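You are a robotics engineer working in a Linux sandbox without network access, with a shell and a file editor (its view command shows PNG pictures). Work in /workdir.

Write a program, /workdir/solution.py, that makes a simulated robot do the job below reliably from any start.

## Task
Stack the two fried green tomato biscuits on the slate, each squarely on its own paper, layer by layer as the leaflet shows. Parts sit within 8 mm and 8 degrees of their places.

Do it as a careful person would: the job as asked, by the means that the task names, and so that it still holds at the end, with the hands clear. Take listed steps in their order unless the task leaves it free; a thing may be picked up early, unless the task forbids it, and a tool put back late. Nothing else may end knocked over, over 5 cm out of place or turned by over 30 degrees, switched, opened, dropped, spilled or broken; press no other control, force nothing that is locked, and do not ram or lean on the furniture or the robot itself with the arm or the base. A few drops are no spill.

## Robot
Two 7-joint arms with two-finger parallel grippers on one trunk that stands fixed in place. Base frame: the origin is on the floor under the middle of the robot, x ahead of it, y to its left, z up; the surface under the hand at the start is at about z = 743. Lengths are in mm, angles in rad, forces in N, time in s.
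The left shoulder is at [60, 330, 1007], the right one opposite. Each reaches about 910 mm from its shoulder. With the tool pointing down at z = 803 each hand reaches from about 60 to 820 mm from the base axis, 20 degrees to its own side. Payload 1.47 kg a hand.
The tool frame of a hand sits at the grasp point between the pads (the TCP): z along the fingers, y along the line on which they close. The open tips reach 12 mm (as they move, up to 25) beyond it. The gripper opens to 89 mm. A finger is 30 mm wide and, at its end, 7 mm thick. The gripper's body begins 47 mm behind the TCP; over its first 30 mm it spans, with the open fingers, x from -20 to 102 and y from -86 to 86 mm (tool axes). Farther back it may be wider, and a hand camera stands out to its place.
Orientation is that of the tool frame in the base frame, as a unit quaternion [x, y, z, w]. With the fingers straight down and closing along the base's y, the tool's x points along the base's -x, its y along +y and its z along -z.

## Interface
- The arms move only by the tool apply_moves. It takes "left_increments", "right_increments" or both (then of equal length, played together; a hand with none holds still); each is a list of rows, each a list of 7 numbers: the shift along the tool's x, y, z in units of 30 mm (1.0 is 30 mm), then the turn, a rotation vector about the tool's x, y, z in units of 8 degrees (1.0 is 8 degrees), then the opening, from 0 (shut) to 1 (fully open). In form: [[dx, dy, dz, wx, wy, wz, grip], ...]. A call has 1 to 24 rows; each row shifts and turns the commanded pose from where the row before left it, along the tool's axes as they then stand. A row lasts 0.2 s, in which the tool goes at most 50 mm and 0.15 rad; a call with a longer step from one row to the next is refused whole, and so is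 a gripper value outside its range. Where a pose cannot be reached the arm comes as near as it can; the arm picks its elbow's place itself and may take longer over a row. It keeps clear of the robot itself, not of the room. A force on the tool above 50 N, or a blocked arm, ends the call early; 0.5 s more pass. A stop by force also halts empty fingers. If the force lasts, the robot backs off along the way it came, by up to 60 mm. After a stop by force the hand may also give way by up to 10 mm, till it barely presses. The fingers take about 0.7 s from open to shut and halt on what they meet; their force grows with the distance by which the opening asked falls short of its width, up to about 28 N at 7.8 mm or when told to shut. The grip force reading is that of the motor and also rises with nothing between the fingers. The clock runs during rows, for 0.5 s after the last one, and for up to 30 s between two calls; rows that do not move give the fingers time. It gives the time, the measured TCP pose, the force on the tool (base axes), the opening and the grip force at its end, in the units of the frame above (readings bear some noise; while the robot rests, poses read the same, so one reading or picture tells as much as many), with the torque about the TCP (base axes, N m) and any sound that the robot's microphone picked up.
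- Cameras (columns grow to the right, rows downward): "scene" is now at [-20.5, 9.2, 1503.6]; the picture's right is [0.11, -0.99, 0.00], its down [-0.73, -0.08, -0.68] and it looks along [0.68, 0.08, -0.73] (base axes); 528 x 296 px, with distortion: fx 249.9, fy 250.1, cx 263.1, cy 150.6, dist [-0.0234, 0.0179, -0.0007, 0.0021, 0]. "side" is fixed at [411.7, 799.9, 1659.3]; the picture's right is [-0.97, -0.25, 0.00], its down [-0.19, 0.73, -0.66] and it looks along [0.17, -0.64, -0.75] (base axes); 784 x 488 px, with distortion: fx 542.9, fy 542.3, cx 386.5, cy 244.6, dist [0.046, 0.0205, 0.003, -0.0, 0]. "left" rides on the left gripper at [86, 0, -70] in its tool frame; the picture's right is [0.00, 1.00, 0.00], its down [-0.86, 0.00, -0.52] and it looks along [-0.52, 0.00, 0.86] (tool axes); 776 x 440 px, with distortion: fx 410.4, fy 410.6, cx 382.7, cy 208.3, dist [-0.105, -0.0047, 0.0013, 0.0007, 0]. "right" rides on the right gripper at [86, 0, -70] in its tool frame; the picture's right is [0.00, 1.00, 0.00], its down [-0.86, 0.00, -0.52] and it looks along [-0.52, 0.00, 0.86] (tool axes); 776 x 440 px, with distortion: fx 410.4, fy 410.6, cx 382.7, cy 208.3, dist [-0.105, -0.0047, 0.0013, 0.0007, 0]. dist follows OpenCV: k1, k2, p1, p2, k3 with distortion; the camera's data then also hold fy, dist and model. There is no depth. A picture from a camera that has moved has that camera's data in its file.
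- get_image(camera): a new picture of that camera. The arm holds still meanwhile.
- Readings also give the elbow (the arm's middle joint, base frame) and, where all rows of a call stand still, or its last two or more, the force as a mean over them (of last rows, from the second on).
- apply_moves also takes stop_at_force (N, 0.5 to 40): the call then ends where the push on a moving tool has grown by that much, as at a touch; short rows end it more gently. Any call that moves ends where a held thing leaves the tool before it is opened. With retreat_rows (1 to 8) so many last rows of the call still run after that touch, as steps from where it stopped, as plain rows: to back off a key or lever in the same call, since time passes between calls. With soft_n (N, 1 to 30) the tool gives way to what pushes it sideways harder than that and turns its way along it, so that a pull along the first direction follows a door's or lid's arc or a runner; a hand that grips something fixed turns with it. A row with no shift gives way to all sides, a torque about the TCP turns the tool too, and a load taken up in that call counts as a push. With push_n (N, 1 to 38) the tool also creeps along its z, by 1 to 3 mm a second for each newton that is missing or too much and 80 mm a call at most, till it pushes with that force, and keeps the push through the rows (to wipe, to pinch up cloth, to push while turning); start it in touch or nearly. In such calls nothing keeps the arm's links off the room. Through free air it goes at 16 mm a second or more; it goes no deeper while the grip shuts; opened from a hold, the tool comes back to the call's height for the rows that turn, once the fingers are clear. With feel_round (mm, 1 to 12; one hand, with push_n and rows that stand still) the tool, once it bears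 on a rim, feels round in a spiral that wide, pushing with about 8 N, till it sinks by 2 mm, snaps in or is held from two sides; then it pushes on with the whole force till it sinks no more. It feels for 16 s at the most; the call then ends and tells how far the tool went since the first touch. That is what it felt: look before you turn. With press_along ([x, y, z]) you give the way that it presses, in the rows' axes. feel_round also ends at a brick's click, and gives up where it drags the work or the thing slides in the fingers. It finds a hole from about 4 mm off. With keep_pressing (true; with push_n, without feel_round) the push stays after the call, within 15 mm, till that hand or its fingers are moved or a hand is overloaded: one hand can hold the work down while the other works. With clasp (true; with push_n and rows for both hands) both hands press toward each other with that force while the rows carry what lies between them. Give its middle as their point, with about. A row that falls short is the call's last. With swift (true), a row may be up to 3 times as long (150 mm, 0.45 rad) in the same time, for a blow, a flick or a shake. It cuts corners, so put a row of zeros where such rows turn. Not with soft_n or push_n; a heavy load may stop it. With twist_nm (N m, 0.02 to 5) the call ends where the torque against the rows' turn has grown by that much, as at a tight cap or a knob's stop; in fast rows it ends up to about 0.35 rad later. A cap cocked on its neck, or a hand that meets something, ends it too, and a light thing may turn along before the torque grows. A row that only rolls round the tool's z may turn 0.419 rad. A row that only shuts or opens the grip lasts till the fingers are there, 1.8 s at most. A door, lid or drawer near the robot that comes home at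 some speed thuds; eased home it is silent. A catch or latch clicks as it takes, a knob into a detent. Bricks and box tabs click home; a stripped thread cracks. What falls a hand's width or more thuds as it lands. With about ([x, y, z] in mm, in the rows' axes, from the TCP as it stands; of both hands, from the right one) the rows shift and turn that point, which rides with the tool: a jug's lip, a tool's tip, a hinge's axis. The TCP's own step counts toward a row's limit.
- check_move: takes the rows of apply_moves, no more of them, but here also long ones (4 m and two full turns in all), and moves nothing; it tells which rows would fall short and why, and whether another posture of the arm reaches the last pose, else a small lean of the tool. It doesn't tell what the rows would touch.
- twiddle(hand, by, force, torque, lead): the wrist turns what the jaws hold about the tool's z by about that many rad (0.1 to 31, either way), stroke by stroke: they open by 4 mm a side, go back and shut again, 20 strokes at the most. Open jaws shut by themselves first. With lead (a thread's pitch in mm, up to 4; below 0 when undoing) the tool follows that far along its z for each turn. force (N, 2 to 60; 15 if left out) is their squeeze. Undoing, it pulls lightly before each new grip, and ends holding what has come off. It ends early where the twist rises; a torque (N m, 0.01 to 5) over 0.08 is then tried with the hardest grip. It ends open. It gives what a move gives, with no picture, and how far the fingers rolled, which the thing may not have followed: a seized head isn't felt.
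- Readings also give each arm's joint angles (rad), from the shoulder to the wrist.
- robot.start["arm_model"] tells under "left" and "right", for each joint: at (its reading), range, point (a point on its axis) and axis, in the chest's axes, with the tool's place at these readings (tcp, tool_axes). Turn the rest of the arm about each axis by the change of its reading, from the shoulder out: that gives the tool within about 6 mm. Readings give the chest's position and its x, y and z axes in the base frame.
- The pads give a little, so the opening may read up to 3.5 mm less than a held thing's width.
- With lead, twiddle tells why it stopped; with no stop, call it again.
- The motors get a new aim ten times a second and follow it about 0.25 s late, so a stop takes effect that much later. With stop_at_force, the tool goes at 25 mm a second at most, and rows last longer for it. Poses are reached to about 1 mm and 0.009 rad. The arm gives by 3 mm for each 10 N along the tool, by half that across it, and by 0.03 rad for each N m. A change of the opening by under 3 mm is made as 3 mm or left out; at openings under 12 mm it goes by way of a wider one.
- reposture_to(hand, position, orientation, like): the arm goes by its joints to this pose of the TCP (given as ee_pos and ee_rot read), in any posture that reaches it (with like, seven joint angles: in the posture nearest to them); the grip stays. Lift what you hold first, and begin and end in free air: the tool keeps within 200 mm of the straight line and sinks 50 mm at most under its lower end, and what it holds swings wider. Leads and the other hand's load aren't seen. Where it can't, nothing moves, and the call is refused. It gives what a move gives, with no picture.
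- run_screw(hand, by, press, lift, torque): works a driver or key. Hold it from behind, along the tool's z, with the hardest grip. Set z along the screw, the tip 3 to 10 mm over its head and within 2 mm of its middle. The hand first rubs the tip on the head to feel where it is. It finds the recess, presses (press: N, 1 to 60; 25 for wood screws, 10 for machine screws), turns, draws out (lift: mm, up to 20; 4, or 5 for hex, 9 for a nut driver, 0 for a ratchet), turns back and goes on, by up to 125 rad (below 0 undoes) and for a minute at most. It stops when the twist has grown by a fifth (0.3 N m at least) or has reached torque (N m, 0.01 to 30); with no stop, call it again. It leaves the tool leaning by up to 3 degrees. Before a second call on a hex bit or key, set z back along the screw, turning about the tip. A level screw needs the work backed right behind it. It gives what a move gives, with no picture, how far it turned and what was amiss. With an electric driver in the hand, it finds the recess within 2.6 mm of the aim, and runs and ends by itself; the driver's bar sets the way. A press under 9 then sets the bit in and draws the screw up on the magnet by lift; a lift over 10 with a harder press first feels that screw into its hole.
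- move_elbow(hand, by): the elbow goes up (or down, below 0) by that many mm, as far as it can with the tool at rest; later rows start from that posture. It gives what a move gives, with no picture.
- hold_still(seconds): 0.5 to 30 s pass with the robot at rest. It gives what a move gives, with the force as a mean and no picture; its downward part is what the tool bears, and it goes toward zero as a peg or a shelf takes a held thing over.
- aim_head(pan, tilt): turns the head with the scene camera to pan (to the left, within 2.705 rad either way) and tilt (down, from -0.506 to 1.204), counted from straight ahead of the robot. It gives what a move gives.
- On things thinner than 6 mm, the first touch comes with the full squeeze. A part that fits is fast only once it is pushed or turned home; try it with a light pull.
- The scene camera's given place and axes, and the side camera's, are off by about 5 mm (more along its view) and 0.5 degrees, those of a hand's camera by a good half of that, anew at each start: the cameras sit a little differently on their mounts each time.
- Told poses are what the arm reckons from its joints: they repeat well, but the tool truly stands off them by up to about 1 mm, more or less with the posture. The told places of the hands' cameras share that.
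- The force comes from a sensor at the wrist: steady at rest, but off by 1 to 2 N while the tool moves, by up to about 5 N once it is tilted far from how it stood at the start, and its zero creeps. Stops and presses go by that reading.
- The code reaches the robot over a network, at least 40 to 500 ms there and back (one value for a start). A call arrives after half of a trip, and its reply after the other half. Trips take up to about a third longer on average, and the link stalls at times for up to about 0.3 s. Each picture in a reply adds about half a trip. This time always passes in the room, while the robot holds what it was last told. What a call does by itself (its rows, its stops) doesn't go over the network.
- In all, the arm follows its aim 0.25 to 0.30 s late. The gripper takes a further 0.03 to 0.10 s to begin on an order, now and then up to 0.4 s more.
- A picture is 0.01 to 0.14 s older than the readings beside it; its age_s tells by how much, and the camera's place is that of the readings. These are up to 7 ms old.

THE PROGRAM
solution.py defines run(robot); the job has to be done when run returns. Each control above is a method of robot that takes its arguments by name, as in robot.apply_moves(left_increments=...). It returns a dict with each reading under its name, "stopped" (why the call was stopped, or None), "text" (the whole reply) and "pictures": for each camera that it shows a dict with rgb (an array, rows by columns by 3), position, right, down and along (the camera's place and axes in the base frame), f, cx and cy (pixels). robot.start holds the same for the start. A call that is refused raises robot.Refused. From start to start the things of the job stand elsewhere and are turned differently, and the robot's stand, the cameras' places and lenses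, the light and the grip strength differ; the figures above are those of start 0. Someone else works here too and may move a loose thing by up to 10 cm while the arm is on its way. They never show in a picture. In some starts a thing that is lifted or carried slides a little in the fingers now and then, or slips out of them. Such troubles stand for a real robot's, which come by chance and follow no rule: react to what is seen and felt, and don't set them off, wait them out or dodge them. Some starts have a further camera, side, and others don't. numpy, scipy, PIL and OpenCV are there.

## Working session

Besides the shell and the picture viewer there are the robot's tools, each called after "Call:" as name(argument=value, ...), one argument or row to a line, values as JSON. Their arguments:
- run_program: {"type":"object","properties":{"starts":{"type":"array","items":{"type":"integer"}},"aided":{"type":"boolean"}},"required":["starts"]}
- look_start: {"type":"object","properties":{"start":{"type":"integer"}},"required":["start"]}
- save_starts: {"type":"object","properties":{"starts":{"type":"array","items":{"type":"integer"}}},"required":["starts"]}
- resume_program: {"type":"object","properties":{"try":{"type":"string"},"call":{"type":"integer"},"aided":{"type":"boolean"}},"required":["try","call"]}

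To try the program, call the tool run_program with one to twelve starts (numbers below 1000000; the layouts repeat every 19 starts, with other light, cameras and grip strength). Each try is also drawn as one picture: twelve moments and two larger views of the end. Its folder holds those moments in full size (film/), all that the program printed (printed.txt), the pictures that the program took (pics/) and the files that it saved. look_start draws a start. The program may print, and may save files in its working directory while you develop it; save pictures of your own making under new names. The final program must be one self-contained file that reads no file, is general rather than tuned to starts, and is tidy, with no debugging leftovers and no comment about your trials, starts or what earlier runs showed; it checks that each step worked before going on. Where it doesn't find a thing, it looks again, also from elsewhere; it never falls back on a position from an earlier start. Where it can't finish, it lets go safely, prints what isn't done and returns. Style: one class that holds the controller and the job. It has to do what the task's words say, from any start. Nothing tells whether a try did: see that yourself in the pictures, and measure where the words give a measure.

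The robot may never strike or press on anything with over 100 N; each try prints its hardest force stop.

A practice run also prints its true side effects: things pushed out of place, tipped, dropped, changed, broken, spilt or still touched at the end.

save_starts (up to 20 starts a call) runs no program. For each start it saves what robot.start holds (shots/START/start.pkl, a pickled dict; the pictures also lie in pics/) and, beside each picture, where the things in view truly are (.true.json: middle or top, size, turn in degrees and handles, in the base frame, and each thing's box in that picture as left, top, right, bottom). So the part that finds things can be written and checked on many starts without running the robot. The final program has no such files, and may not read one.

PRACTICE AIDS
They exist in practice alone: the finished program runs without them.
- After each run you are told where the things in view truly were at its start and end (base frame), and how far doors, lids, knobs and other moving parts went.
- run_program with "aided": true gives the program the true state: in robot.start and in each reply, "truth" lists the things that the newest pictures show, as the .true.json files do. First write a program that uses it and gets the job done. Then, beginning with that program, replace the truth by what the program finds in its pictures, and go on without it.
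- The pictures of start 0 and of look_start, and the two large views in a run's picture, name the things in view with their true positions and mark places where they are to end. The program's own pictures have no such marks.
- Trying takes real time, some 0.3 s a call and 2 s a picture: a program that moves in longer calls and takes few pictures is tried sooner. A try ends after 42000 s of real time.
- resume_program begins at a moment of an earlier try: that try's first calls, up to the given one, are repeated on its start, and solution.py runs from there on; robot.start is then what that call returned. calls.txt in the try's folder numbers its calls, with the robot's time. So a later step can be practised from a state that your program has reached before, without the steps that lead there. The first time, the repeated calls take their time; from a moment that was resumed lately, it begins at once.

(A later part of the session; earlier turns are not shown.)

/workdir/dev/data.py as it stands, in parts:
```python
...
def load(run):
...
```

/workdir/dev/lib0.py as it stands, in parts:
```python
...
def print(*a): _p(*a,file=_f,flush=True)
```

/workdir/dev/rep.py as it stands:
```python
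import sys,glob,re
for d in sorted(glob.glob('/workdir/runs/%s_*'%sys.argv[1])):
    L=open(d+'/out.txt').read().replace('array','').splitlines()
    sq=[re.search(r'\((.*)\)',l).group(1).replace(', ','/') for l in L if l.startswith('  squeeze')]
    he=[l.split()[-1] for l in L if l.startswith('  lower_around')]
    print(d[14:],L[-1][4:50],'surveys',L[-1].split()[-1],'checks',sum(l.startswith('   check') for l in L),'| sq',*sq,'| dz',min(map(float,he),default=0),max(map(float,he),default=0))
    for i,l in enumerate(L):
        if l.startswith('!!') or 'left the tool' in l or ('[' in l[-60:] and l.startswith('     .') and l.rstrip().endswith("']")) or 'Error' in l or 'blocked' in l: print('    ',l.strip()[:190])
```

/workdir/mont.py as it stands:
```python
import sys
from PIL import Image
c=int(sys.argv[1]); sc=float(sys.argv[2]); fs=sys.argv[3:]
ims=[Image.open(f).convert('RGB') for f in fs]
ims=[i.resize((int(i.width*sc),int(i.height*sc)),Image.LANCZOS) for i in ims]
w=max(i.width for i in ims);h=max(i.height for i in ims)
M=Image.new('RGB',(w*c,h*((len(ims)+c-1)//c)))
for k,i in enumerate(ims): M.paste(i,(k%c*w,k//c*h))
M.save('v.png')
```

```bash
cd /workdir && python dev/rep.py 016
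```

```text
016_start11 386 calls 107 pics 511.7 s cpu 50 table 736.58 surveys 1 checks 0 | sq 0.6/0.8 0.6/1.7 1.6/1.5 1.6/1.7 1.6/1.6 0.7/0.4 1.6/1.7 1.6/1.1 0.6/1.9 0.6/1.7 0.6/0.7 | dz 0.0 0.69
     !! check_stack 115 blue -> False
     !! false part 230 cheese [724.2 243.5 779.9]
     !! false part 230 cheese [726.5 166.2 779.3]
     !! false part 245 cheese [729.1 242.2 774.6]
     !! false part 245 cheese [731.6 164.7 773.3]
     !! false part 263 cheese [730.7 156.6 782. ]
     !! pick_up 267 {kind=cheese top=[730.7 156.6 782. ]} red -> False
     !! false part 274 cheese [732.6 158.5 774.1]
     !! pick_up 278 {kind=cheese top=[732.6 158.5 774.1]} red -> False
016_start12 348 calls 88 pics 446.8 s cpu 41 table 733.880 surveys 3 checks 0 | sq 0.6/1.1 1.4/2.4 1.6/1.1 1.6/1.4 0.7/0.0 1.6/0.4 1.6/2.1 0.6/0.8 1.0/2.6 0.6/0.8 | dz 0.75 1.19
     !! pick_up 58 {kind=bottom top=[548.8 371.2 754.4]} blue -> False
     . 150 apply r 190.0 [630.5  54.5 815.2] F [-0.2  0.5  0.1] g 50.4 50.8 1.8 stopped in row 16 (right hand): the held thing left the tool; the commanded pose is now th
     . 202 apply r 254.2 [ 725.6 -204.1  768.5] F [0.3 0.1 0.1] g 55.4 55.2 0.2 stopped in row 2 (right hand): the held thing left the tool; the commanded pose is now the
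016_start13 323 calls 85 pics 421.5 s cpu 39 table 748.320 surveys 3 checks 0 | sq 0.6/1.0 0.6/1.4 1.6/1.4 1.6/1.1 0.7/0.6 1.6/1.2 1.6/1.3 0.6/0.5 0.6/1.3 0.6/2.1 | dz 0.65 1.05
     !! false part 275 cheese [741.3 348.1 778.3]
016_start15 443 calls 101 pics 699.7 s cpu 48 table 729.47 surveys 1 checks 0 | sq 0.6/1.6 1.0/2.1 1.6/1.6 2.4/0.0 2.7/0.0 3.0/1.1 0.7/0.4 1.6/1.3 1.6/1.0 1.0/1.7 0.6/1.7 0.6/0.7 1.0/1.7 | dz -0.0 0.5
     . 124 apply r 197.5 [ 620.6 -351.1  763.1] F [0.5 0.5 0.7] g 50.4 52.4 0.2 stopped in row 2 (right hand): the held thing left the tool; the commanded pose is now the
     !! carry 144 [ 621.  -351.2  780.5]  -> False
     !! pick_up 144 {kind=sausage top=[ 621.  -351.2  747.4]} red -> False
     !! carry 176 [ 620.7 -351.1  780.5]  -> False
     !! pick_up 176 {kind=sausage top=[ 621.3 -351.1  742.5]} red -> False
     !! set_aside 359 [579.4 -28.  792.5]
016_start16 449 calls 97 pics 607.3 s cpu 43 table 738.878 surveys 2 checks 26 | sq 0.6/1.1 1.4/0.1 0.6/1.2 1.6/0.9 1.6/2.1 0.7/0.1 1.0/1.3 1.6/2.1 1.6/1.1 1.4/1.9 1.4/0.2 1.7/2.0 0.9/2.0 | dz -0.05 0.49
     !! carry 82 [490.5  81.9 777.3]  -> False
     !! approach_stack 82 blue -> False
     !! check_stack 82 blue -> False
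     !! carry 193 [ 642.1 -241.   789.9]  -> False
     !! pick_up 193 {kind=ripe tomato top=[ 641.9 -241.   754.6]} blue -> False
     !! carry 365 [709.5 227.8 813.9]  -> False
     !! pick_up 365 {kind=top top=[709.1 228.2 764. ]} red -> False
016_start3 348 calls 94 pics 446.5 s cpu 43 table 733.114 surveys 2 checks 0 | sq 0.6/0.8 0.6/2.2 1.6/2.1 1.6/1.2 0.7/0.5 0.7/0.5 1.6/0.8 1.6/1.3 0.6/0.9 0.6/1.4 0.6/2.6 | dz -1.08 0.26
     !! false part 24 ripe tomato [ 608.5 -191.8  744.1]
     !! carry 168 [613.8   5.7 784.1]  -> False
     !! approach_stack 168 blue -> False
     . 237 apply l 293.5 [658.4 397.4 767.7] F [-0.5 -0.4  1.9] g 52.4 53.1 2.0 stopped in row 2 (left hand): the held thing left the tool; the commanded pose is now the
```

```bash
cd /workdir && cat > dev/pic.py <<'E'
import sys,json,glob,os
def files(run,calls):
    L=json.load(open(run+'/log.json'))
    fs=[f for f in sorted(glob.glob(run+'/pics/*.png')) if not os.path.basename(f).startswith('000')]
    return [f for c in calls for f,l in zip(fs,L) if l[0]==c]
if __name__=='__main__':
    print(*files('/workdir/runs/'+sys.argv[1],[int(a) for a in sys.argv[2:]]))
E
grep -n "obs" runs/016_start11/out.txt | awk '$3>=100 && $3<=125' | cut -c1-330; python mont.py 2 0.9 $(python dev/pic.py 016_start11 230 274 111 115)
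```

```text
117:  obs 101 slate [-1.1 -0.1 -1.4] pans [array([-1.1,  0.7, -1.3]), array([-1.1,  0.4, -1.5])] held (True, array([4.3, 0.6, 8.2])) tops {} new [] n 6
119:  obs 103 slate [-1.1 -0.  -1.4] pans [array([-1.1,  0.7, -1.3]), array([-1.1,  0.4, -1.5])] held (True, array([4.4, 0.7, 8.5])) tops {} new [] n 6
126:  obs 109 slate [-1.2  0.2 -1.4] pans [array([-1.5, -0.5, -1.8]), array([-1.9,  1.8,  0.5])] held None tops {'blue': array([-5.2, -1.6]), 'red': array([-1.6, -0.1])} new [('cheese', array([-1.1,  2. ,  1.3]))] n 6
128:  obs 111 slate [-1.1  0.1 -1.4] pans [array([-1. , -1.2, -0.1]), array([-1.9,  1.8,  0.5])] held None tops {'blue': array([-5.3, -1.7]), 'red': array([-0.5, -1.1])} new [('egg', array([-0.6,  3.2, -5.4]))] n 6
130:  obs 113 slate [-1.   0.2 -1.4] pans [array([-1. , -1.2, -0.1]), array([-1.2,  1. , -0.3])] held None tops {'blue': array([-5.2, -1.3]), 'red': array([0.3, 0.2])} new [('ripe tomato', array([-1.1,  1.6,  1.9])), ('cheese', array([-0.3,  0.1, -0.7])), ('sausage', array([-1.4, -6.8, -5.4]))] n 6
132:  obs 115 slate [-1.3  0.2 -1.4] pans [array([-1. , -1.2, -0.1]), array([-2.4,  2.1,  1.3])] held None tops {'red': array([ 0. , -0.4])} new [('green tomato', array([-0.6,  0.1,  1.8]))] n 7
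136:  obs 117 slate [-0.8  0.1 -1.4] pans [array([-0.2, -1.5, -0.7]), array([-1.7,  1.6,  0.3])] held None tops {'red': array([ 0.3, -0.5])} new [('cheese', array([-0.9,  1.8,  1.2])), ('green tomato', array([-0.3, -0. ,  1.5]))] n 7
141:  obs 121 slate [-1.3  0.1 -1.4] pans [array([-0.2, -1.5, -0.7]), array([-1.7,  1.6,  0.3])] held None tops {} new [('green tomato', array([-0. ,  0.4,  0.9]))] n 7
```

View /workdir/v.png

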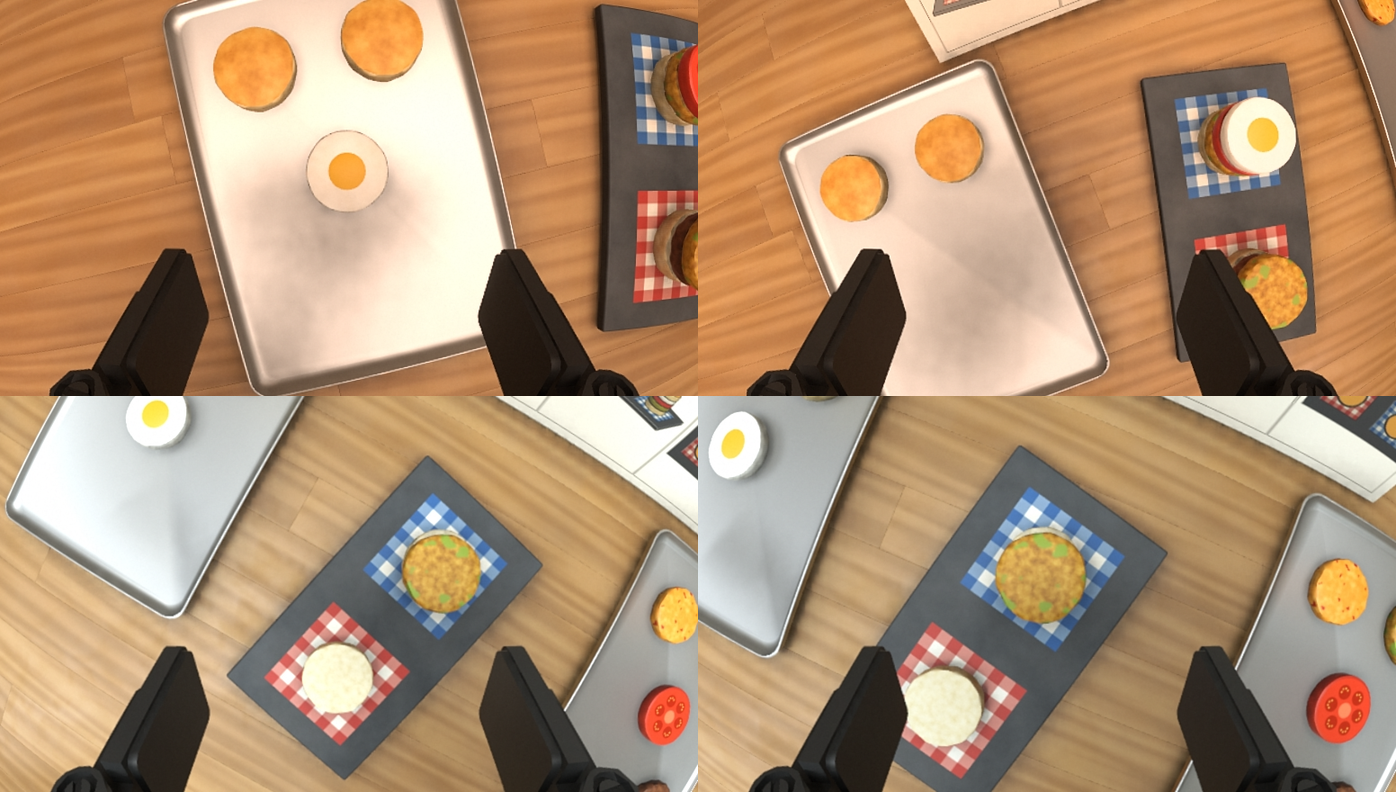

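```bash
cd /workdir && sed -n 98,126p runs/016_start11/out.txt | sed 's/array//g' | cut -c1-250; python mont.py 2 0.9 $(python dev/pic.py 016_start11 97 99 101 103)
```

```text
  obs 86 slate None pans [([-1.1,  0.7, -1.3]), ([-1.1,  0.4, -1.5])] held None tops {} new [('ripe tomato', ([-1.1,  0.3,  0.6])), ('green tomato', ([0.2, 0.1, 0.4]))] n 7
     . 87 apply r 116.8 [ 583.1 -267.4  792.6] F [-0.4 -0.1 -0.1] g 71 70.9 0.1  
     . 88 apply r 118.7 [ 583.4 -269.   769.6] F [-0.5 -0.1 -0.3] g 71 70.9 0.1  
     . 89 apply r 120.9 [ 583.7 -267.8  765.3] F [-0.3 -0.1  0.6] g 71 70.9 0.0 stopped in row 7 (right hand): the force on the tool changed by as much as was asked; the  
     . 90 apply r 122.0 [ 582.7 -268.7  769.8] F [-0.4  0.   0.1] g 71 70.9 0.1  
  lower_around 90 {kind=green tomato top=[ 583.2 -267.9  756.4]} {heading=0.12 lean=0.52 opening=71 offset=[0.1 0.  0. ] lowest=740.58 can_feel=True cost=0.00} -> True 0.38
     . 91 apply r 123.0 [ 582.7 -268.5  769.8] F [-0.1 -0.3  0.1] g 59.3 58.7 0.0  
     . 92 apply r 124.1 [ 582.7 -268.5  770. ] F [-0.4  0.   0.4] g 55.4 55.7 1.6  
     . 93 hold_ r 125.3 [ 582.7 -268.5  770. ] F [-0.2  0.1  0.5] g 55.4 55.7 1.6  
     . 94 hold_ r 126.5 [ 582.7 -268.5  770. ] F [ 0.1 -0.1  0.5] g 55.4 55.7 1.7  
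     . 95 hold_ r 127.6 [ 582.7 -268.5  770. ] F [-0.3  0.   0.5] g 55.4 55.7 1.5  
  squeeze 95 green tomato -> None (1.6, 1.5)
     . 96 apply r 129.1 [ 582.9 -268.   804.9] F [-0.1  0.  -0.3] g 55.4 55.7 1.3  
  obs 97 slate None pans [([-1.1,  0.7, -1.3]), ([-1.1,  0.4, -1.5])] held (True, ([-0.1, -0.1, -1.5])) tops {} new [('ripe tomato', ([-1.1,  0.3,  0.2]))] n 6
  pick_up 97 {kind=green tomato top=[ 582.4 -267.7  756.2]} blue -> True 
     . 98 apply r 132.3 [603.4 -80.6 804.4] F [-0.1 -0.4  0.1] g 55.4 55.7 1.5  
  obs 99 slate [-1.3  0.7 -1.4] pans [([-1.1,  0.7, -1.3]), ([-1.1,  0.4, -1.5])] held (True, ([-0.7,  0.2, -2. ])) tops {'blue': ([0.6, 1.1])} new [] n 6
  approach_stack 99 blue -> True 
     . 100 apply r 134.3 [663.8 -55.3 805.2] F [-0.7  0.3  0.1] g 55.4 54.7 0.1  
  obs 101 slate [-1.1 -0.1 -1.4] pans [([-1.1,  0.7, -1.3]), ([-1.1,  0.4, -1.5])] held (True, ([4.3, 0.6, 8.2])) tops {} new [] n 6
     . 102 apply r 135.7 [663.5 -55.1 805.5] F [-0.5  0.2  0. ] g 55.4 54.7 0.0  
  obs 103 slate [-1.1 -0.  -1.4] pans [([-1.1,  0.7, -1.3]), ([-1.1,  0.4, -1.5])] held (True, ([4.4, 0.7, 8.5])) tops {} new [] n 6
     . 104 apply r 138.3 [664.3 -54.8 797.1] F [-0.4 -0.1 -0.1] g 55.4 55.3 0.8 stopped in row 5 (right hand): the force on the tool changed by as much as was asked; the  
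     . 105 apply r 139.4 [664.3 -54.6 797.5] F [-0.4  0.   0.4] g 71 71.2 0.0  
     . 106 apply r 140.8 [664.1 -54.8 837.9] F [-0.2  0.1 -0.2] g 71 71.2 0.2  
  put_down 106  -> True 
     . 107 apply r 142.5 [663.4 -54.2 875.5] F [-0.4  0.  -0.1] g 71 71.2 0.1  
     . 108 apply r 143.7 [624.6 -73.7 916.2] F [-0.5 -0.1  0.3] g 89.0 88.7 0.0  
  obs 109 slate [-1.2  0.2 -1.4] pans [([-1.5, -0.5, -1.8]), ([-1.9,  1.8,  0.5])] held None tops {'blue': ([-5.2, -1.6]), 'red': ([-1.6, -0.1])} new [('cheese', ([-1.1,  2. ,  1.3]))] n 6
```

View /workdir/v.png

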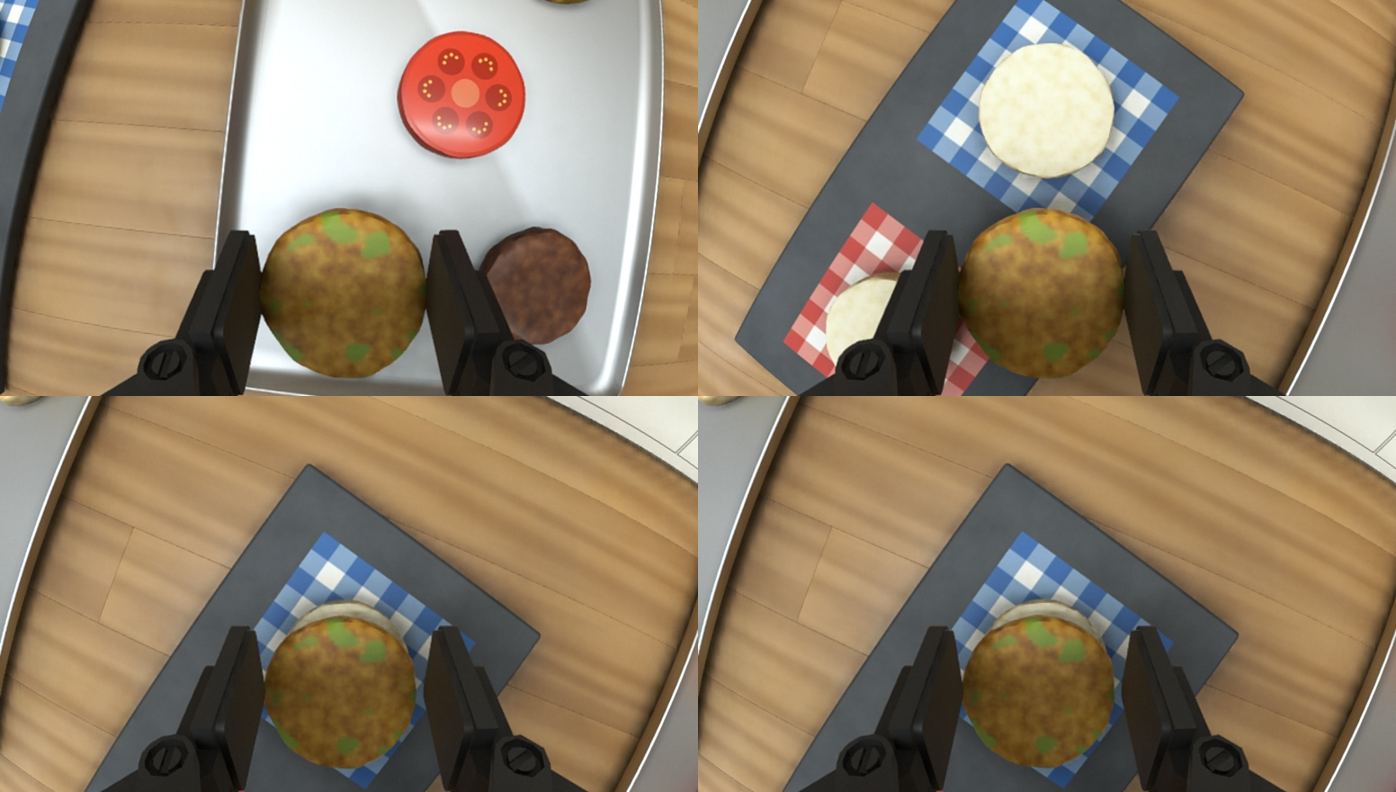

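```bash
cd /workdir && cat > dev/grips.py <<'E'
import sys,glob,re
for d in sorted(sum([glob.glob('/workdir/runs/%s*'%a) for a in sys.argv[1:]],[])):
    print(d[14:]); cur=None
    for l in open(d+'/out.txt'):
        if l.startswith('## lay'):
            if cur: print('  ',*cur)
            cur=[l[7:].strip()]; last=None
        m=re.match(r'     \. (\d+) (\w+) .* g ([\d.]+) ([\d.]+) ([\d.]+) (.*)',l)
        if m and cur and float(m[3])<57:
            k=(m[3],m[4])
            cur.append((f'[{m[3]}>{m[4]}]' if k!=last else '')+m[5]+('L' if 'left the tool' in m[6] else 'T' if 'changed by' in m[6] else '')); last=k
        if l.startswith('  squeeze') and cur: cur.append('|')
        if l.startswith('!! carry'): cur.append('LOST')
    print('  ',*cur)
E
python dev/grips.py 016
```

```text
016_start11
   20 bottom red [53.4>53.2]0.3 0.1 0.7 0.8 | 0.0 0.2 0.0 0.1 0.7
   50 bottom blue [53.4>54.0]2.5 1.8 2.2 1.7 | 2.7 1.6 2.0 1.9 1.7
   79 green tomato blue [55.4>55.7]1.6 1.6 1.7 1.5 | 1.3 1.5 [55.4>54.7]0.1 0.0 [55.4>55.3]0.8T
   115 green tomato blue [55.4>55.7]1.4 1.4 1.4 1.7 | 1.7 1.4 0.8 1.2 1.4
   142 sausage red [54.3>54.0]0.0 [50.4>50.7]1.2 1.9 1.5 1.6 | 1.6 [50.4>50.4]1.6 1.3 1.4 [50.4>50.7]1.4
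   171 ripe tomato blue [54.3>54.7]0.4 | 0.2 0.6 0.6 0.7 0.2
   197 green tomato red [55.4>55.7]1.2 1.8 2.0 1.7 | 1.6 1.7 1.7 1.5 1.2
   227 egg blue [56.3>56.8]0.0 [52.4>53.2]0.7 0.9 0.7 1.1 | 1.0 0.5 1.0 0.8 0.8
   257 cheese red
   267 cheese red
   278 cheese red [53.3>52.8]0.2 [49.4>49.6]1.1 1.5 1.4 1.9 | 0.8 1.7 1.3 1.0 1.4
   323 top red [53.4>53.6]1.0 1.6 2.0 1.7 | 1.9 1.4 1.3 0.7 1.4
   353 top blue [53.4>53.2]0.7 0.4 0.8 0.7 | 0.6 0.7 0.4 1.0 0.9
016_start12
   20 bottom red [53.4>53.6]1.1 1.6 1.0 1.1 | 0.9 1.1 1.0 0.9 0.9
   52 bottom blue
   58 bottom blue [53.4>53.2]0.2 0.1 0.1 0.9 [56.9>57.2]0.0 [53.0>53.2]0.0 0.0 0.2 0.1 [56.5>56.0]0.0 [52.6>53.2]2.1 1.9 1.7 2.4 | 1.5 1.6 2.1 1.7 2.2
   102 green tomato blue [55.4>55.2]0.9 1.2 1.4 1.1 | 1.1 0.3 0.8 0.9 0.7
   132 sausage red [54.3>54.0]0.0 [50.4>50.8]1.0 2.2 1.4 1.4 | 1.6 1.8L 1.3 2.2 1.3 2.0
   163 ripe tomato blue [54.3>54.8]0.0 | 0.3 0.7 1.0 0.6 0.2
   190 green tomato red [55.4>55.2]0.2L 1.0 1.1 0.4 | 0.6 0.7 0.8 0.1 0.7
   219 egg blue [56.3>56.0]0.0 [52.4>53.2]2.7 2.3 2.3 2.1 | 2.3 2.0 1.6 2.0 1.7
   249 cheese red [53.3>52.8]0.0 [49.4>49.6]1.6 1.3 0.9 0.8 | 1.6 1.7 1.0 0.9 1.0
   281 top red [53.4>53.6]0.1 0.0 0.0 0.1 [56.9>56.8]0.0 [53.0>53.6]2.2 2.0 1.9 2.6 | 2.1 2.2 1.7 1.5 2.2
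   315 top blue [53.4>54.0]0.3 0.7 0.6 0.8 | 0.8 1.1 1.0 0.8 1.2
016_start13
   20 bottom red [53.4>53.3]1.1 1.1 1.0 1.0 | 0.7 1.0 0.3 1.0 0.7
   52 bottom blue [53.4>53.6]1.4 1.1 1.3 1.4 | 1.2 1.3 1.4 1.4 0.9
   81 green tomato blue [55.4>55.5]1.5 1.3 1.2 1.4 | 1.5 1.2 1.2 0.8 1.1
   111 sausage red [54.3>54.2]0.1 [50.4>50.8]1.4 1.1 1.3 1.1 | 1.6 0.5 0.9 0.9 0.8
   140 ripe tomato blue [54.3>53.9]0.6 | 0.6 0.0 0.2 0.1 1.0
   166 green tomato red [55.4>55.5]0.8 1.5 1.6 1.2 | 1.1 1.1 1.3 1.7 1.8
   195 egg blue [56.3>56.4]0.0 [52.4>53.3]1.5 1.5 1.9 1.3 | 1.4 1.2 2.0 1.5 1.6
   225 cheese red [53.3>52.7]0.1 [49.4>49.3]1.2 1.1 0.3 0.5 | 0.7 0.4 0.5 0.4 0.5
   257 top red [53.4>53.6]1.2 0.9 0.7 1.3 | 1.3 1.2 1.4 1.1 0.8
   286 top blue [53.4>53.9]1.9 2.2 2.0 2.1 | 2.4 2.7 2.1 2.0 2.2
016_start15
   20 bottom red [53.4>54.0]2.6 2.2 2.0 1.6 | 2.1 2.2 2.0 1.9 2.4
   50 bottom blue [53.4>53.7]0.5 0.2 0.2 0.1 [56.9>56.7]0.2 [53.0>53.7]1.6 1.9 1.8 2.1 | 1.8 2.6 2.5 1.5 2.0
   82 green tomato blue [55.4>55.6]1.5 1.3 1.4 1.6 | 1.3 1.8 1.2 1.9 0.8
   112 sausage red [54.3>54.3]0.1 [50.4>52.4]0.2L [50.4>49.7]0.0 0.0 0.1 [53.9>53.7]0.1 [50.0>49.7]0.1 0.1 0.1 0.1 [53.5>53.7]0.1 [49.6>49.7]0.0 0.1 0.0 0.0 | 0.1 LOST
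   144 sausage red [54.0>53.7]0.0 [50.1>49.7]0.0 0.0 0.1 0.1 [53.6>53.7]0.1 [49.7>49.7]0.0 0.0 0.1 0.0 [53.2>53.7]0.1 [49.3>49.7]0.1 0.0 0.1 0.0 | 0.0 LOST
   176 sausage red [53.7>53.7]0.1 [49.8>49.7]0.0 0.0 0.0 0.0 [53.3>53.7]0.2 [49.4>49.7]0.0 0.0 0.0 0.1 [52.9>52.4]0.0 [49.0>48.9]0.7 0.6 0.8 1.1 | 0.7 0.3 1.1 0.4 0.9
   215 ripe tomato blue [54.3>54.3]0.4 | 1.2 0.1 0.7 0.6 0.6
   241 green tomato red [55.4>55.6]0.8 2.0 1.5 1.3 | 1.1 1.4 1.3 1.2 1.1
   270 egg blue [56.3>56.4]0.1 [52.4>52.9]0.4 0.8 1.0 1.0 | 0.9 0.9 0.7 0.6 0.6
   300 cheese red [53.3>53.7]0.1 [49.4>50.0]0.8 1.0 0.3 0.2 [52.9>52.9]0.1 [49.0>50.0]2.2 2.4 2.0 1.7 | [49.0>49.7]1.9 1.9 2.1 2.4 1.7
   339 top red [53.4>53.7]1.5 1.6 1.4 1.7 | 1.4 1.9 1.6 1.8 1.7 0.9
   375 top red [53.4>53.7]0.2 0.4 0.6 0.7 | 0.5 0.4 0.8 0.6 0.5
   404 top blue [53.4>53.7]0.1 0.0 0.0 0.0 [56.9>56.4]0.1 [53.0>53.2]1.2 1.2 1.3 1.7 | 1.3 1.0 0.8 1.4 2.1
016_start16
   20 bottom red [53.4>53.2]1.3 1.4 0.6 1.1 | 0.9 0.4 0.8 0.6 0.8
   50 bottom blue [53.4>52.8]0.1 0.1 0.0 0.1 [56.9>56.8]0.0 [53.0>52.8]0.1 0.0 0.1 0.0 [56.5>56.0]0.1 [52.6>52.8]0.1 0.0 0.2 0.1 | 0.1 0.0 LOST
   82 bottom blue [53.4>53.6]1.2 1.1 1.9 1.2 | 1.6 1.2 1.1 1.4 2.0
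   115 green tomato blue [55.4>55.2]1.0 0.4 1.1 0.9 | 1.3 1.6 0.6 1.3 0.8
   145 sausage red [54.3>54.0]0.0 [50.4>50.8]1.2 1.6 1.9 2.1 | 1.1 1.4 1.8 1.4 1.9
   174 ripe tomato blue [54.3>54.4]0.1 | 0.0 LOST
   193 ripe tomato blue [54.0>54.0]1.3 | 0.9 1.2 0.7 0.8 1.6
   219 green tomato red [55.4>55.6]1.6 1.9 1.6 2.1 | 1.6 1.9 1.7 1.4 2.1
   248 egg blue [56.3>56.4]0.0 [52.4>53.2]0.4 1.2 1.1 1.1 | [52.4>52.8]0.9 1.0 0.9 0.8 0.9
   278 cheese red [53.3>52.8]0.1 [49.4>49.2]0.5 0.2 0.6 0.0 [52.9>53.2]0.0 [49.0>49.2]0.2 0.0 0.1 0.1 [52.5>52.0]0.0 [48.6>49.2]1.9 1.9 2.1 1.9 | 1.9 2.5 2.6 1.6 2.3
   320 top red [53.4>52.8]0.0 0.1 0.1 0.0 [56.9>56.8]0.1 [53.0>52.8]0.1 0.1 0.1 0.1 [56.5>56.0]0.0 [52.6>52.8]0.0 [52.6>53.2]0.0 [52.6>52.8]0.1 0.2 | 0.0 LOST
   365 top red [53.1>52.8]0.0 0.0 0.0 0.0 [56.6>56.8]0.1 [52.7>52.8]0.0 0.1 0.1 0.1 [56.2>56.0]0.1 [52.3>52.8]1.8 2.2 2.2 2.0 | 2.4 1.9 2.7 1.7 2.0
   416 top blue [53.1>54.0]2.6 2.8 2.5 2.0 | 2.3 1.9 2.3 1.8 1.9
016_start3
   20 bottom red [53.4>53.1]0.9 0.7 0.7 0.8 | 0.6 0.1 0.5 0.7 0.9
   60 bottom blue [53.4>54.1]2.3 1.9 2.2 2.2 | 2.1 1.8 2.1 1.9 2.1
   87 green tomato blue [55.4>55.7]1.9 [55.4>56.0]1.4 2.1 2.1 | [55.4>55.7]1.8 1.6 1.8 1.8 1.6
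   117 sausage red [54.3>54.4]0.1 [50.4>50.9]1.1 [50.4>51.2]0.6 1.3 1.2 | [50.4>50.9]0.1 0.6 0.6 0.8 0.5
   146 ripe tomato blue [54.3>54.1]0.5 | 0.9 [54.3>53.8]0.1 LOST
   170 ripe tomato blue [54.3>54.1]0.5 | 0.7 1.3 0.6 0.6 0.9
   195 green tomato red [55.4>55.0]1.2 [55.4>55.7]0.8 0.9 0.8 | [55.4>55.0]0.6 1.8 1.4 0.7 0.8
   224 egg blue [56.3>57.0]0.1 [52.4>53.1]2.0L 1.1 1.8 1.3 | 1.3 1.7 1.7 1.1 1.7
   254 cheese red [53.3>52.8]0.1 [49.4>49.6]1.5 1.4 1.0 0.9 | 1.2 1.7 1.4 1.5 1.1
   286 top red [53.4>53.8]1.3 1.5 0.8 1.4 | 1.5 1.1 1.1 1.2 1.2
   315 top blue [53.4>54.1]2.9 2.1 2.0 2.6 | 2.2 2.0 1.9 1.9 2.4
```

```bash
cd /workdir && awk '/## lay 112/,/## lay 176/' runs/016_start15/out.txt | grep -v hold_ | sed 's/array//g; s/pans \[.*\] held/held/' | cut -c1-200 | head -40;  awk '/## lay 339/,/## lay 375/' runs/016_start15/out.txt | grep -v hold_ | sed 's/array//g; s/pans \[.*\] held/held/' | cut -c1-200 | tail -32; ls runs/016_start15; python - <<'E'
import json
L=json.load(open('/workdir/runs/016_start15/log.json'))
for l in L:
    if 112<l[0]<216:
        for t in l[2]:
            if 'saus' in t['name']: print(l[0],{k:v for k,v in t.items() if k not in('name','box')})
E
```

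```text
## lay 112 sausage red
     . 113 apply r 180.8 [ 580.4 -353.   882.8] F [1.1 0.7 0.9] g 89.0 88.3 0.1  
  obs 114 slate None held None tops {} new [('ripe tomato', ([ 0.5,  1.3, -1.9])), ('sausage', ([-0. , -0.2, -0.6]))] n 6
  find 114 sausage red -> {kind=sausage top=[ 621.  -351.2  747.4]} 
  plan_grip 115 {kind=sausage top=[ 621.  -351.2  747.4]} [579.7 -29.7 754.5] -> {heading=-0.04 lean=0.52 opening=66 offset=[-0.4  0.  -0. ] lowest=733.47 can_feel=True cost=0.00} 
     . 116 apply r 184.7 [ 621.4 -351.8  815.1] F [0.9 1.  1.1] g 66 66.4 0.0  
     . 117 apply r 186.2 [ 620.7 -351.7  784.1] F [0.4 0.8 1.2] g 66 66.4 0.0  
  obs 118 slate None held None tops {} new [('ripe tomato', ([-0.5,  1.1, -0.3])), ('sausage', ([ 0. , -0.2,  0.1]))] n 6
     . 119 apply r 188.2 [ 620.3 -351.4  784. ] F [0.6 0.5 1. ] g 66 66.4 0.0  
     . 120 apply r 190.4 [ 621.4 -351.   764. ] F [0.6 0.5 0.5] g 66 66.4 0.1  
     . 121 apply r 192.9 [ 621.2 -350.6  759.2] F [0.2 0.4 1.2] g 66 66.4 0.1 stopped in row 8 (right hand): the force on the tool changed by as much as was asked; the  
     . 122 apply r 194.2 [ 620.6 -351.   763.5] F [0.8 0.5 0.8] g 66 66.4 0.1  
  lower_around 122 {kind=sausage top=[ 621.  -351.2  748.1]} {heading=-0.04 lean=0.52 opening=66 offset=[-0.4  0.  -0. ] lowest=733.47 can_feel=True cost=0.00} -> True 0.27
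     . 123 apply r 195.6 [ 620.6 -351.1  763.5] F [0.9 0.5 0.9] g 54.3 54.3 0.1  
     . 124 apply r 197.5 [ 620.6 -351.1  763.1] F [0.5 0.5 0.7] g 50.4 52.4 0.2 stopped in row 2 (right hand): the held thing left the tool; the commanded pose is now the 
     . 128 apply r 203.1 [ 620.6 -351.1  763.1] F [0.5 0.4 0.7] g 53.9 53.7 0.1  
     . 129 apply r 204.4 [ 620.6 -351.1  763.1] F [0.5 0.4 0.8] g 50.0 49.7 0.1  
     . 133 apply r 209.8 [ 620.6 -351.2  763.1] F [0.4 0.5 0.7] g 53.5 53.7 0.1  
     . 134 apply r 211.3 [ 620.6 -351.1  763.1] F [0.5 0.5 0.7] g 49.6 49.7 0.0  
  squeeze 137 sausage -> None (2.4, 0.0)
     . 138 apply r 217.5 [ 620.7 -351.5  810.4] F [0.7 0.5 0.5] g 49.6 49.7 0.1  
  obs 139 slate None held (False, ([-0.9, -0.6, 45.8])) tops {} new [('ripe tomato', ([-0.2,  1.1, -0.7])), ('sausage', ([-1.4, -0.3, -3.7]))] n 6
     . 140 apply r 219.8 [ 620.5 -350.8  810.6] F [0.5 0.4 0.6] g 66 65.6 0.0  
     . 141 apply r 221.3 [ 620.5 -350.6  850.6] F [0.5 0.5 0.6] g 66 65.6 0.0  
     . 142 apply r 222.5 [ 620.6 -351.4  869.4] F [0.1 0.3 1. ] g 66 65.6 0.0  
     . 143 apply r 224.1 [ 577.  -349.2  909. ] F [0.2 0.5 0.8] g 89.0 88.3 0.1  
  obs 144 slate [ 0.7 -9.3 -1.5] held None tops {} new [('ripe tomato', ([ 0.6,  1.2, -2.5])), ('sausage', ([-0.6, -0.2, -5.5]))] n 6
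!! carry 144 [ 621.  -351.2  780.5]  -> False 
!! pick_up 144 {kind=sausage top=[ 621.  -351.2  747.4]} red -> False 
## lay 144 sausage red
     . 145 apply r 226.4 [ 579.4 -349.4  885.2] F [0.6 0.8 0.8] g 89.0 88.3 0.0  
  obs 146 slate None held None tops {} new [('ripe tomato', ([ 0.4,  1.4, -1.9])), ('sausage', ([-0.7, -0.1, -5.5]))] n 6
  find 146 sausage red -> {kind=sausage top=[ 621.3 -351.1  742.5]} 
  plan_grip 147 {kind=sausage top=[ 621.3 -351.1  742.5]} [580.  -37.6 754.5] -> {heading=-0.04 lean=0.52 opening=66 offset=[-0.4  0.  -0. ] lowest=733.47 can_feel=True cost=0.00} 
     . 148 apply r 230.4 [ 620.3 -350.4  809.5] F [0.2 0.4 0.7] g 66 65.6 0.0  
     . 149 apply r 231.8 [ 621.6 -351.9  779.9] F [0.5 0.5 0.5] g 66 65.6 0.1  
  obs 150 slate None held None tops {} new [('ripe tomato', ([-0.4,  0.9,  0.1])), ('sausage', ([-1.3, -0.2, -3.1]))] n 6
     . 151 apply r 233.7 [ 619.9 -350.7  780.2] F [0.2 0.8 0.7] g 66 65.6 0.0  
     . 152 apply r 235.6 [ 620.1 -350.8  763.6] F [0.4 0.8 0.7] g 66 65.6 0.1  
     . 153 apply r 238.4 [ 620.2 -351.2  759.4] F [0.1 0.4 1.4] g 66 65.6 0.6 stopped in row 9 (right hand): the force on the tool changed by as much as was asked; the  
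     . 350 apply l 551.2 [767.5 161.7 763.3] F [-0.2  0.3  0.2] g 68 68.0 0.2  
  lower_around 350 {kind=top top=[767.9 161.7 755.4]} {heading=-0.23 lean=0.52 opening=68 offset=[-0.2  0.  -0. ] lowest=733.47 can_feel=True cost=0.00} -> True 0.20
     . 351 apply l 552.5 [767.3 161.6 763.6] F [-0.1  0.1  0.1] g 57.3 56.7 0.1  
     . 352 apply l 553.9 [767.4 161.6 763.6] F [-0.1  0.1  0.2] g 53.4 53.7 1.5  
  squeeze 355 top -> None (0.6, 1.7)
     . 356 apply l 560.7 [767.6 161.8 834.5] F [ 0.   0.3 -0.5] g 53.4 53.7 1.4  
  obs 357 slate [-0.2 -2.4 -1.5] held (True, ([-0.4, -0.4, -1.6])) tops {} new [] n 1
  pick_up 357 {kind=top top=[767.4 162.  754.9]} red -> True 
     . 358 apply l 565.6 [525.4   7.5 834.6] F [-0.3  0.5 -0.3] g 53.4 53.7 1.9  
  obs 359 slate [ 0.1  0.3 -1.5] held (True, ([-1.1,  0.1, -1.5])) tops {} new [('cheese', ([-3.8,  2.1,  9. ]))] n 2
  approach_stack 359 red -> True 
!! set_aside 359 [579.4 -28.  792.5]
     . 360 apply l 567.8 [525.2   6.3 845.6] F [-0.3  0.3 -0.2] g 53.4 53.7 1.6  
  obs 361 slate [-0.   0.4 -1.5] held (True, ([-0.9,  0.6, -1.5])) tops {} new [('cheese', ([-3.9,  2.1,  9.9]))] n 2
     . 362 apply l 570.8 [455.8 -35.5 845.9] F [-0.3  0.2  0.1] g 53.4 53.7 1.8  
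  obs 363 slate [ 0.3  1.  -1.5] held (True, ([-2. ,  1.3, -1.2])) tops {'red': ([ 0.8, -0.4])} new [] n 1
     . 364 apply l 574.3 [457.3 -36.3 770.2] F [-0.2  0.3  0.1] g 53.4 53.7 1.7  
  obs 365 slate [ 0.8  1.  -1.5] held (True, ([-2. ,  0.6, -0.9])) tops {} new [] n 1
     . 366 apply l 577.2 [457.5 -36.  759.9] F [-0.2  0.3  0.4] g 53.4 53.7 0.9  
     . 367 apply l 578.5 [457.4 -35.8 759.9] F [-0.2  0.3  0. ] g 68 67.5 0.0  
     . 368 apply l 580.1 [456.7 -36.5 800. ] F [-0.4  0.3  0. ] g 68 67.5 0.1  
  put_down 368  -> True 
     . 369 apply l 581.4 [456.9 -36.4 869.9] F [-0.5  0.7  0.1] g 68 67.5 0.1  
     . 370 apply l 582.7 [424.2  -7.1 884.2] F [-0.5  0.1  0.2] g 89.0 88.3 0.1  
  obs 371 slate [ 0.5  0.8 -1.5] held None tops {} new [('top', ([-1. ,  0.3, -1.5]))] n 2
  set_aside 371 [579.4 -28.  792.5] -> None 
     . 372 apply l 585.5 [544.8  -3.3 932.9] F [-0.5  0.2  0.2] g 89.0 88.3 0.1  
  obs 373 slate [-0.3  0.4 -1.5] held None tops {'blue': ([-0.2, -1.2])} new [('top', ([-0.3, -0. ,  1.4])), ('cheese', ([-1.5,  1. , 20.6]))] n 3
     . 374 apply l 588.0 [502.3  54.2 952.1] F [-0.6  0.1  0. ] g 89.0 88.3 0.0  
  obs 375 slate [-0.   0.8 -1.5] held None tops {'red': ([ 1.9, -2.1])} new [('top', ([-2.2, -1. , -1.5]))] n 2
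  check_stack 375 red -> True 
## lay 375 top red
calls.txt
film
film.png
log.json
out.txt
pics
printed.txt
solution.py
114 {'centre': [621.0, -351.0, 741.0], 'size': [52.0, 52.0, 13.0], 'yaw': -87.0, 'tilt': 0, 'foot_top_z': [735.0, 748.0]}
118 {'centre': [621.0, -351.0, 741.0], 'size': [52.0, 52.0, 13.0], 'yaw': -87.0, 'tilt': 0, 'foot_top_z': [735.0, 748.0]}
139 {'centre': [622.0, -351.0, 741.0], 'size': [52.0, 52.0, 13.0], 'yaw': -86.0, 'tilt': 0, 'foot_top_z': [735.0, 748.0]}
144 {'centre': [622.0, -351.0, 741.0], 'size': [52.0, 52.0, 13.0], 'yaw': -86.0, 'tilt': 0, 'foot_top_z': [735.0, 748.0]}
146 {'centre': [622.0, -351.0, 741.0], 'size': [52.0, 52.0, 13.0], 'yaw': -86.0, 'tilt': 0, 'foot_top_z': [735.0, 748.0]}
150 {'centre': [622.0, -351.0, 741.0], 'size': [52.0, 52.0, 13.0], 'yaw': -86.0, 'tilt': 0, 'foot_top_z': [735.0, 748.0]}
171 {'centre': [622.0, -351.0, 741.0], 'size': [52.0, 52.0, 13.0], 'yaw': -86.0, 'tilt': 0, 'foot_top_z': [735.0, 748.0]}
176 {'centre': [622.0, -351.0, 741.0], 'size': [52.0, 52.0, 13.0], 'yaw': -86.0, 'tilt': 0, 'foot_top_z': [735.0, 748.0]}
178 {'centre': [622.0, -351.0, 741.0], 'size': [52.0, 52.0, 13.0], 'yaw': -86.0, 'tilt': 0, 'foot_top_z': [735.0, 748.0]}
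182 {'centre': [622.0, -351.0, 741.0], 'size': [52.0, 52.0, 13.0], 'yaw': -86.0, 'tilt': 0, 'foot_top_z': [735.0, 748.0]}
203 {'centre': [622.0, -351.0, 788.0], 'size': [52.0, 52.0, 13.0], 'yaw': -86.0, 'tilt': 0, 'foot_top_z': [782.0, 795.0]}
205 {'centre': [522.0, -68.0, 789.0], 'size': [52.0, 52.0, 13.0], 'yaw': -54.0, 'tilt': 0, 'foot_top_z': [782.0, 796.0]}
207 {'centre': [580.0, -27.0, 789.0], 'size': [52.0, 52.0, 13.0], 'yaw': -54.0, 'tilt': 1, 'foot_top_z': [782.0, 796.0]}
209 {'centre': [580.0, -28.0, 772.0], 'size': [52.0, 52.0, 13.0], 'yaw': -54.0, 'tilt': 0, 'foot_top_z': [766.0, 779.0]}
215 {'centre': [580.0, -28.0, 762.0], 'size': [52.0, 52.0, 13.0], 'yaw': -54.0, 'tilt': 0, 'foot_top_z': [756.0, 769.0]}
```

```bash
cd /workdir && python - <<'E'
import sys; sys.path.insert(0,'dev')
from pic import files
from PIL import Image
fs=files('runs/016_start15',[118,150,182,203,215,359,373,375])
M=Image.new('RGB',(1600,800))
boxes=[(280,170,480,370)]*3+[(280,220,480,420),(280,110,480,310),(270,0,490,220),(280,110,480,310),(380,10,580,210)]
for i,(f,b) in enumerate(zip(fs,boxes)):
    M.paste(Image.open(f).convert('RGB').crop(b).resize((400,400),Image.LANCZOS),(i%4*400,i//4*400))
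M.save('v.png')
E
cat runs/016_start15/printed.txt; sed -n 122,128p runs/016_start15/calls.txt
```

```text
Both biscuits are stacked.
122 194.2 s apply_moves
123 195.6 s apply_moves
124 197.5 s apply_moves
125 198.9 s hold_still
126 200.3 s hold_still
127 201.7 s hold_still
128 203.1 s apply_moves
```

View /workdir/v.png

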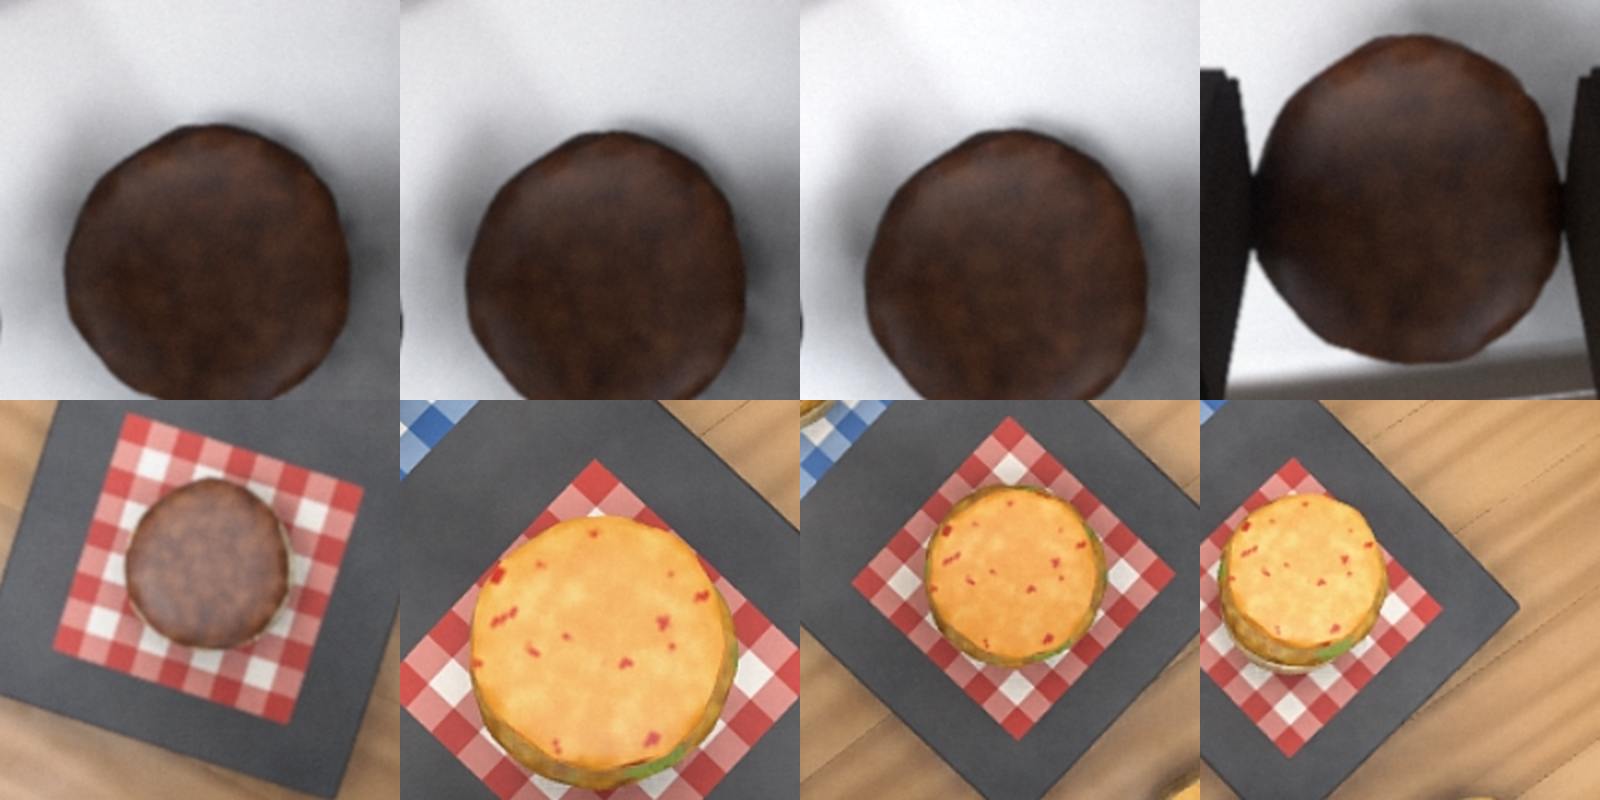

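```bash
cd /workdir && cat > solution.py <<'E'
import numpy as np
def run(robot):
    def g(gap,n=2):
        o=robot.apply_moves(right_increments=[[0,0,0,0,0,0,gap/89]]*n)
        print(gap,n,o['time_s'],o['right_ee_pos'],o['right_wrist_force'],o['right_finger_gap'],o['right_gripper_force'],o['stopped'])
        return o
    o=g(50.4); print(o['text'][:900])
    for k in range(6):
        g(54.3,1); g(50.4)
E
```

```text
(no output)
```

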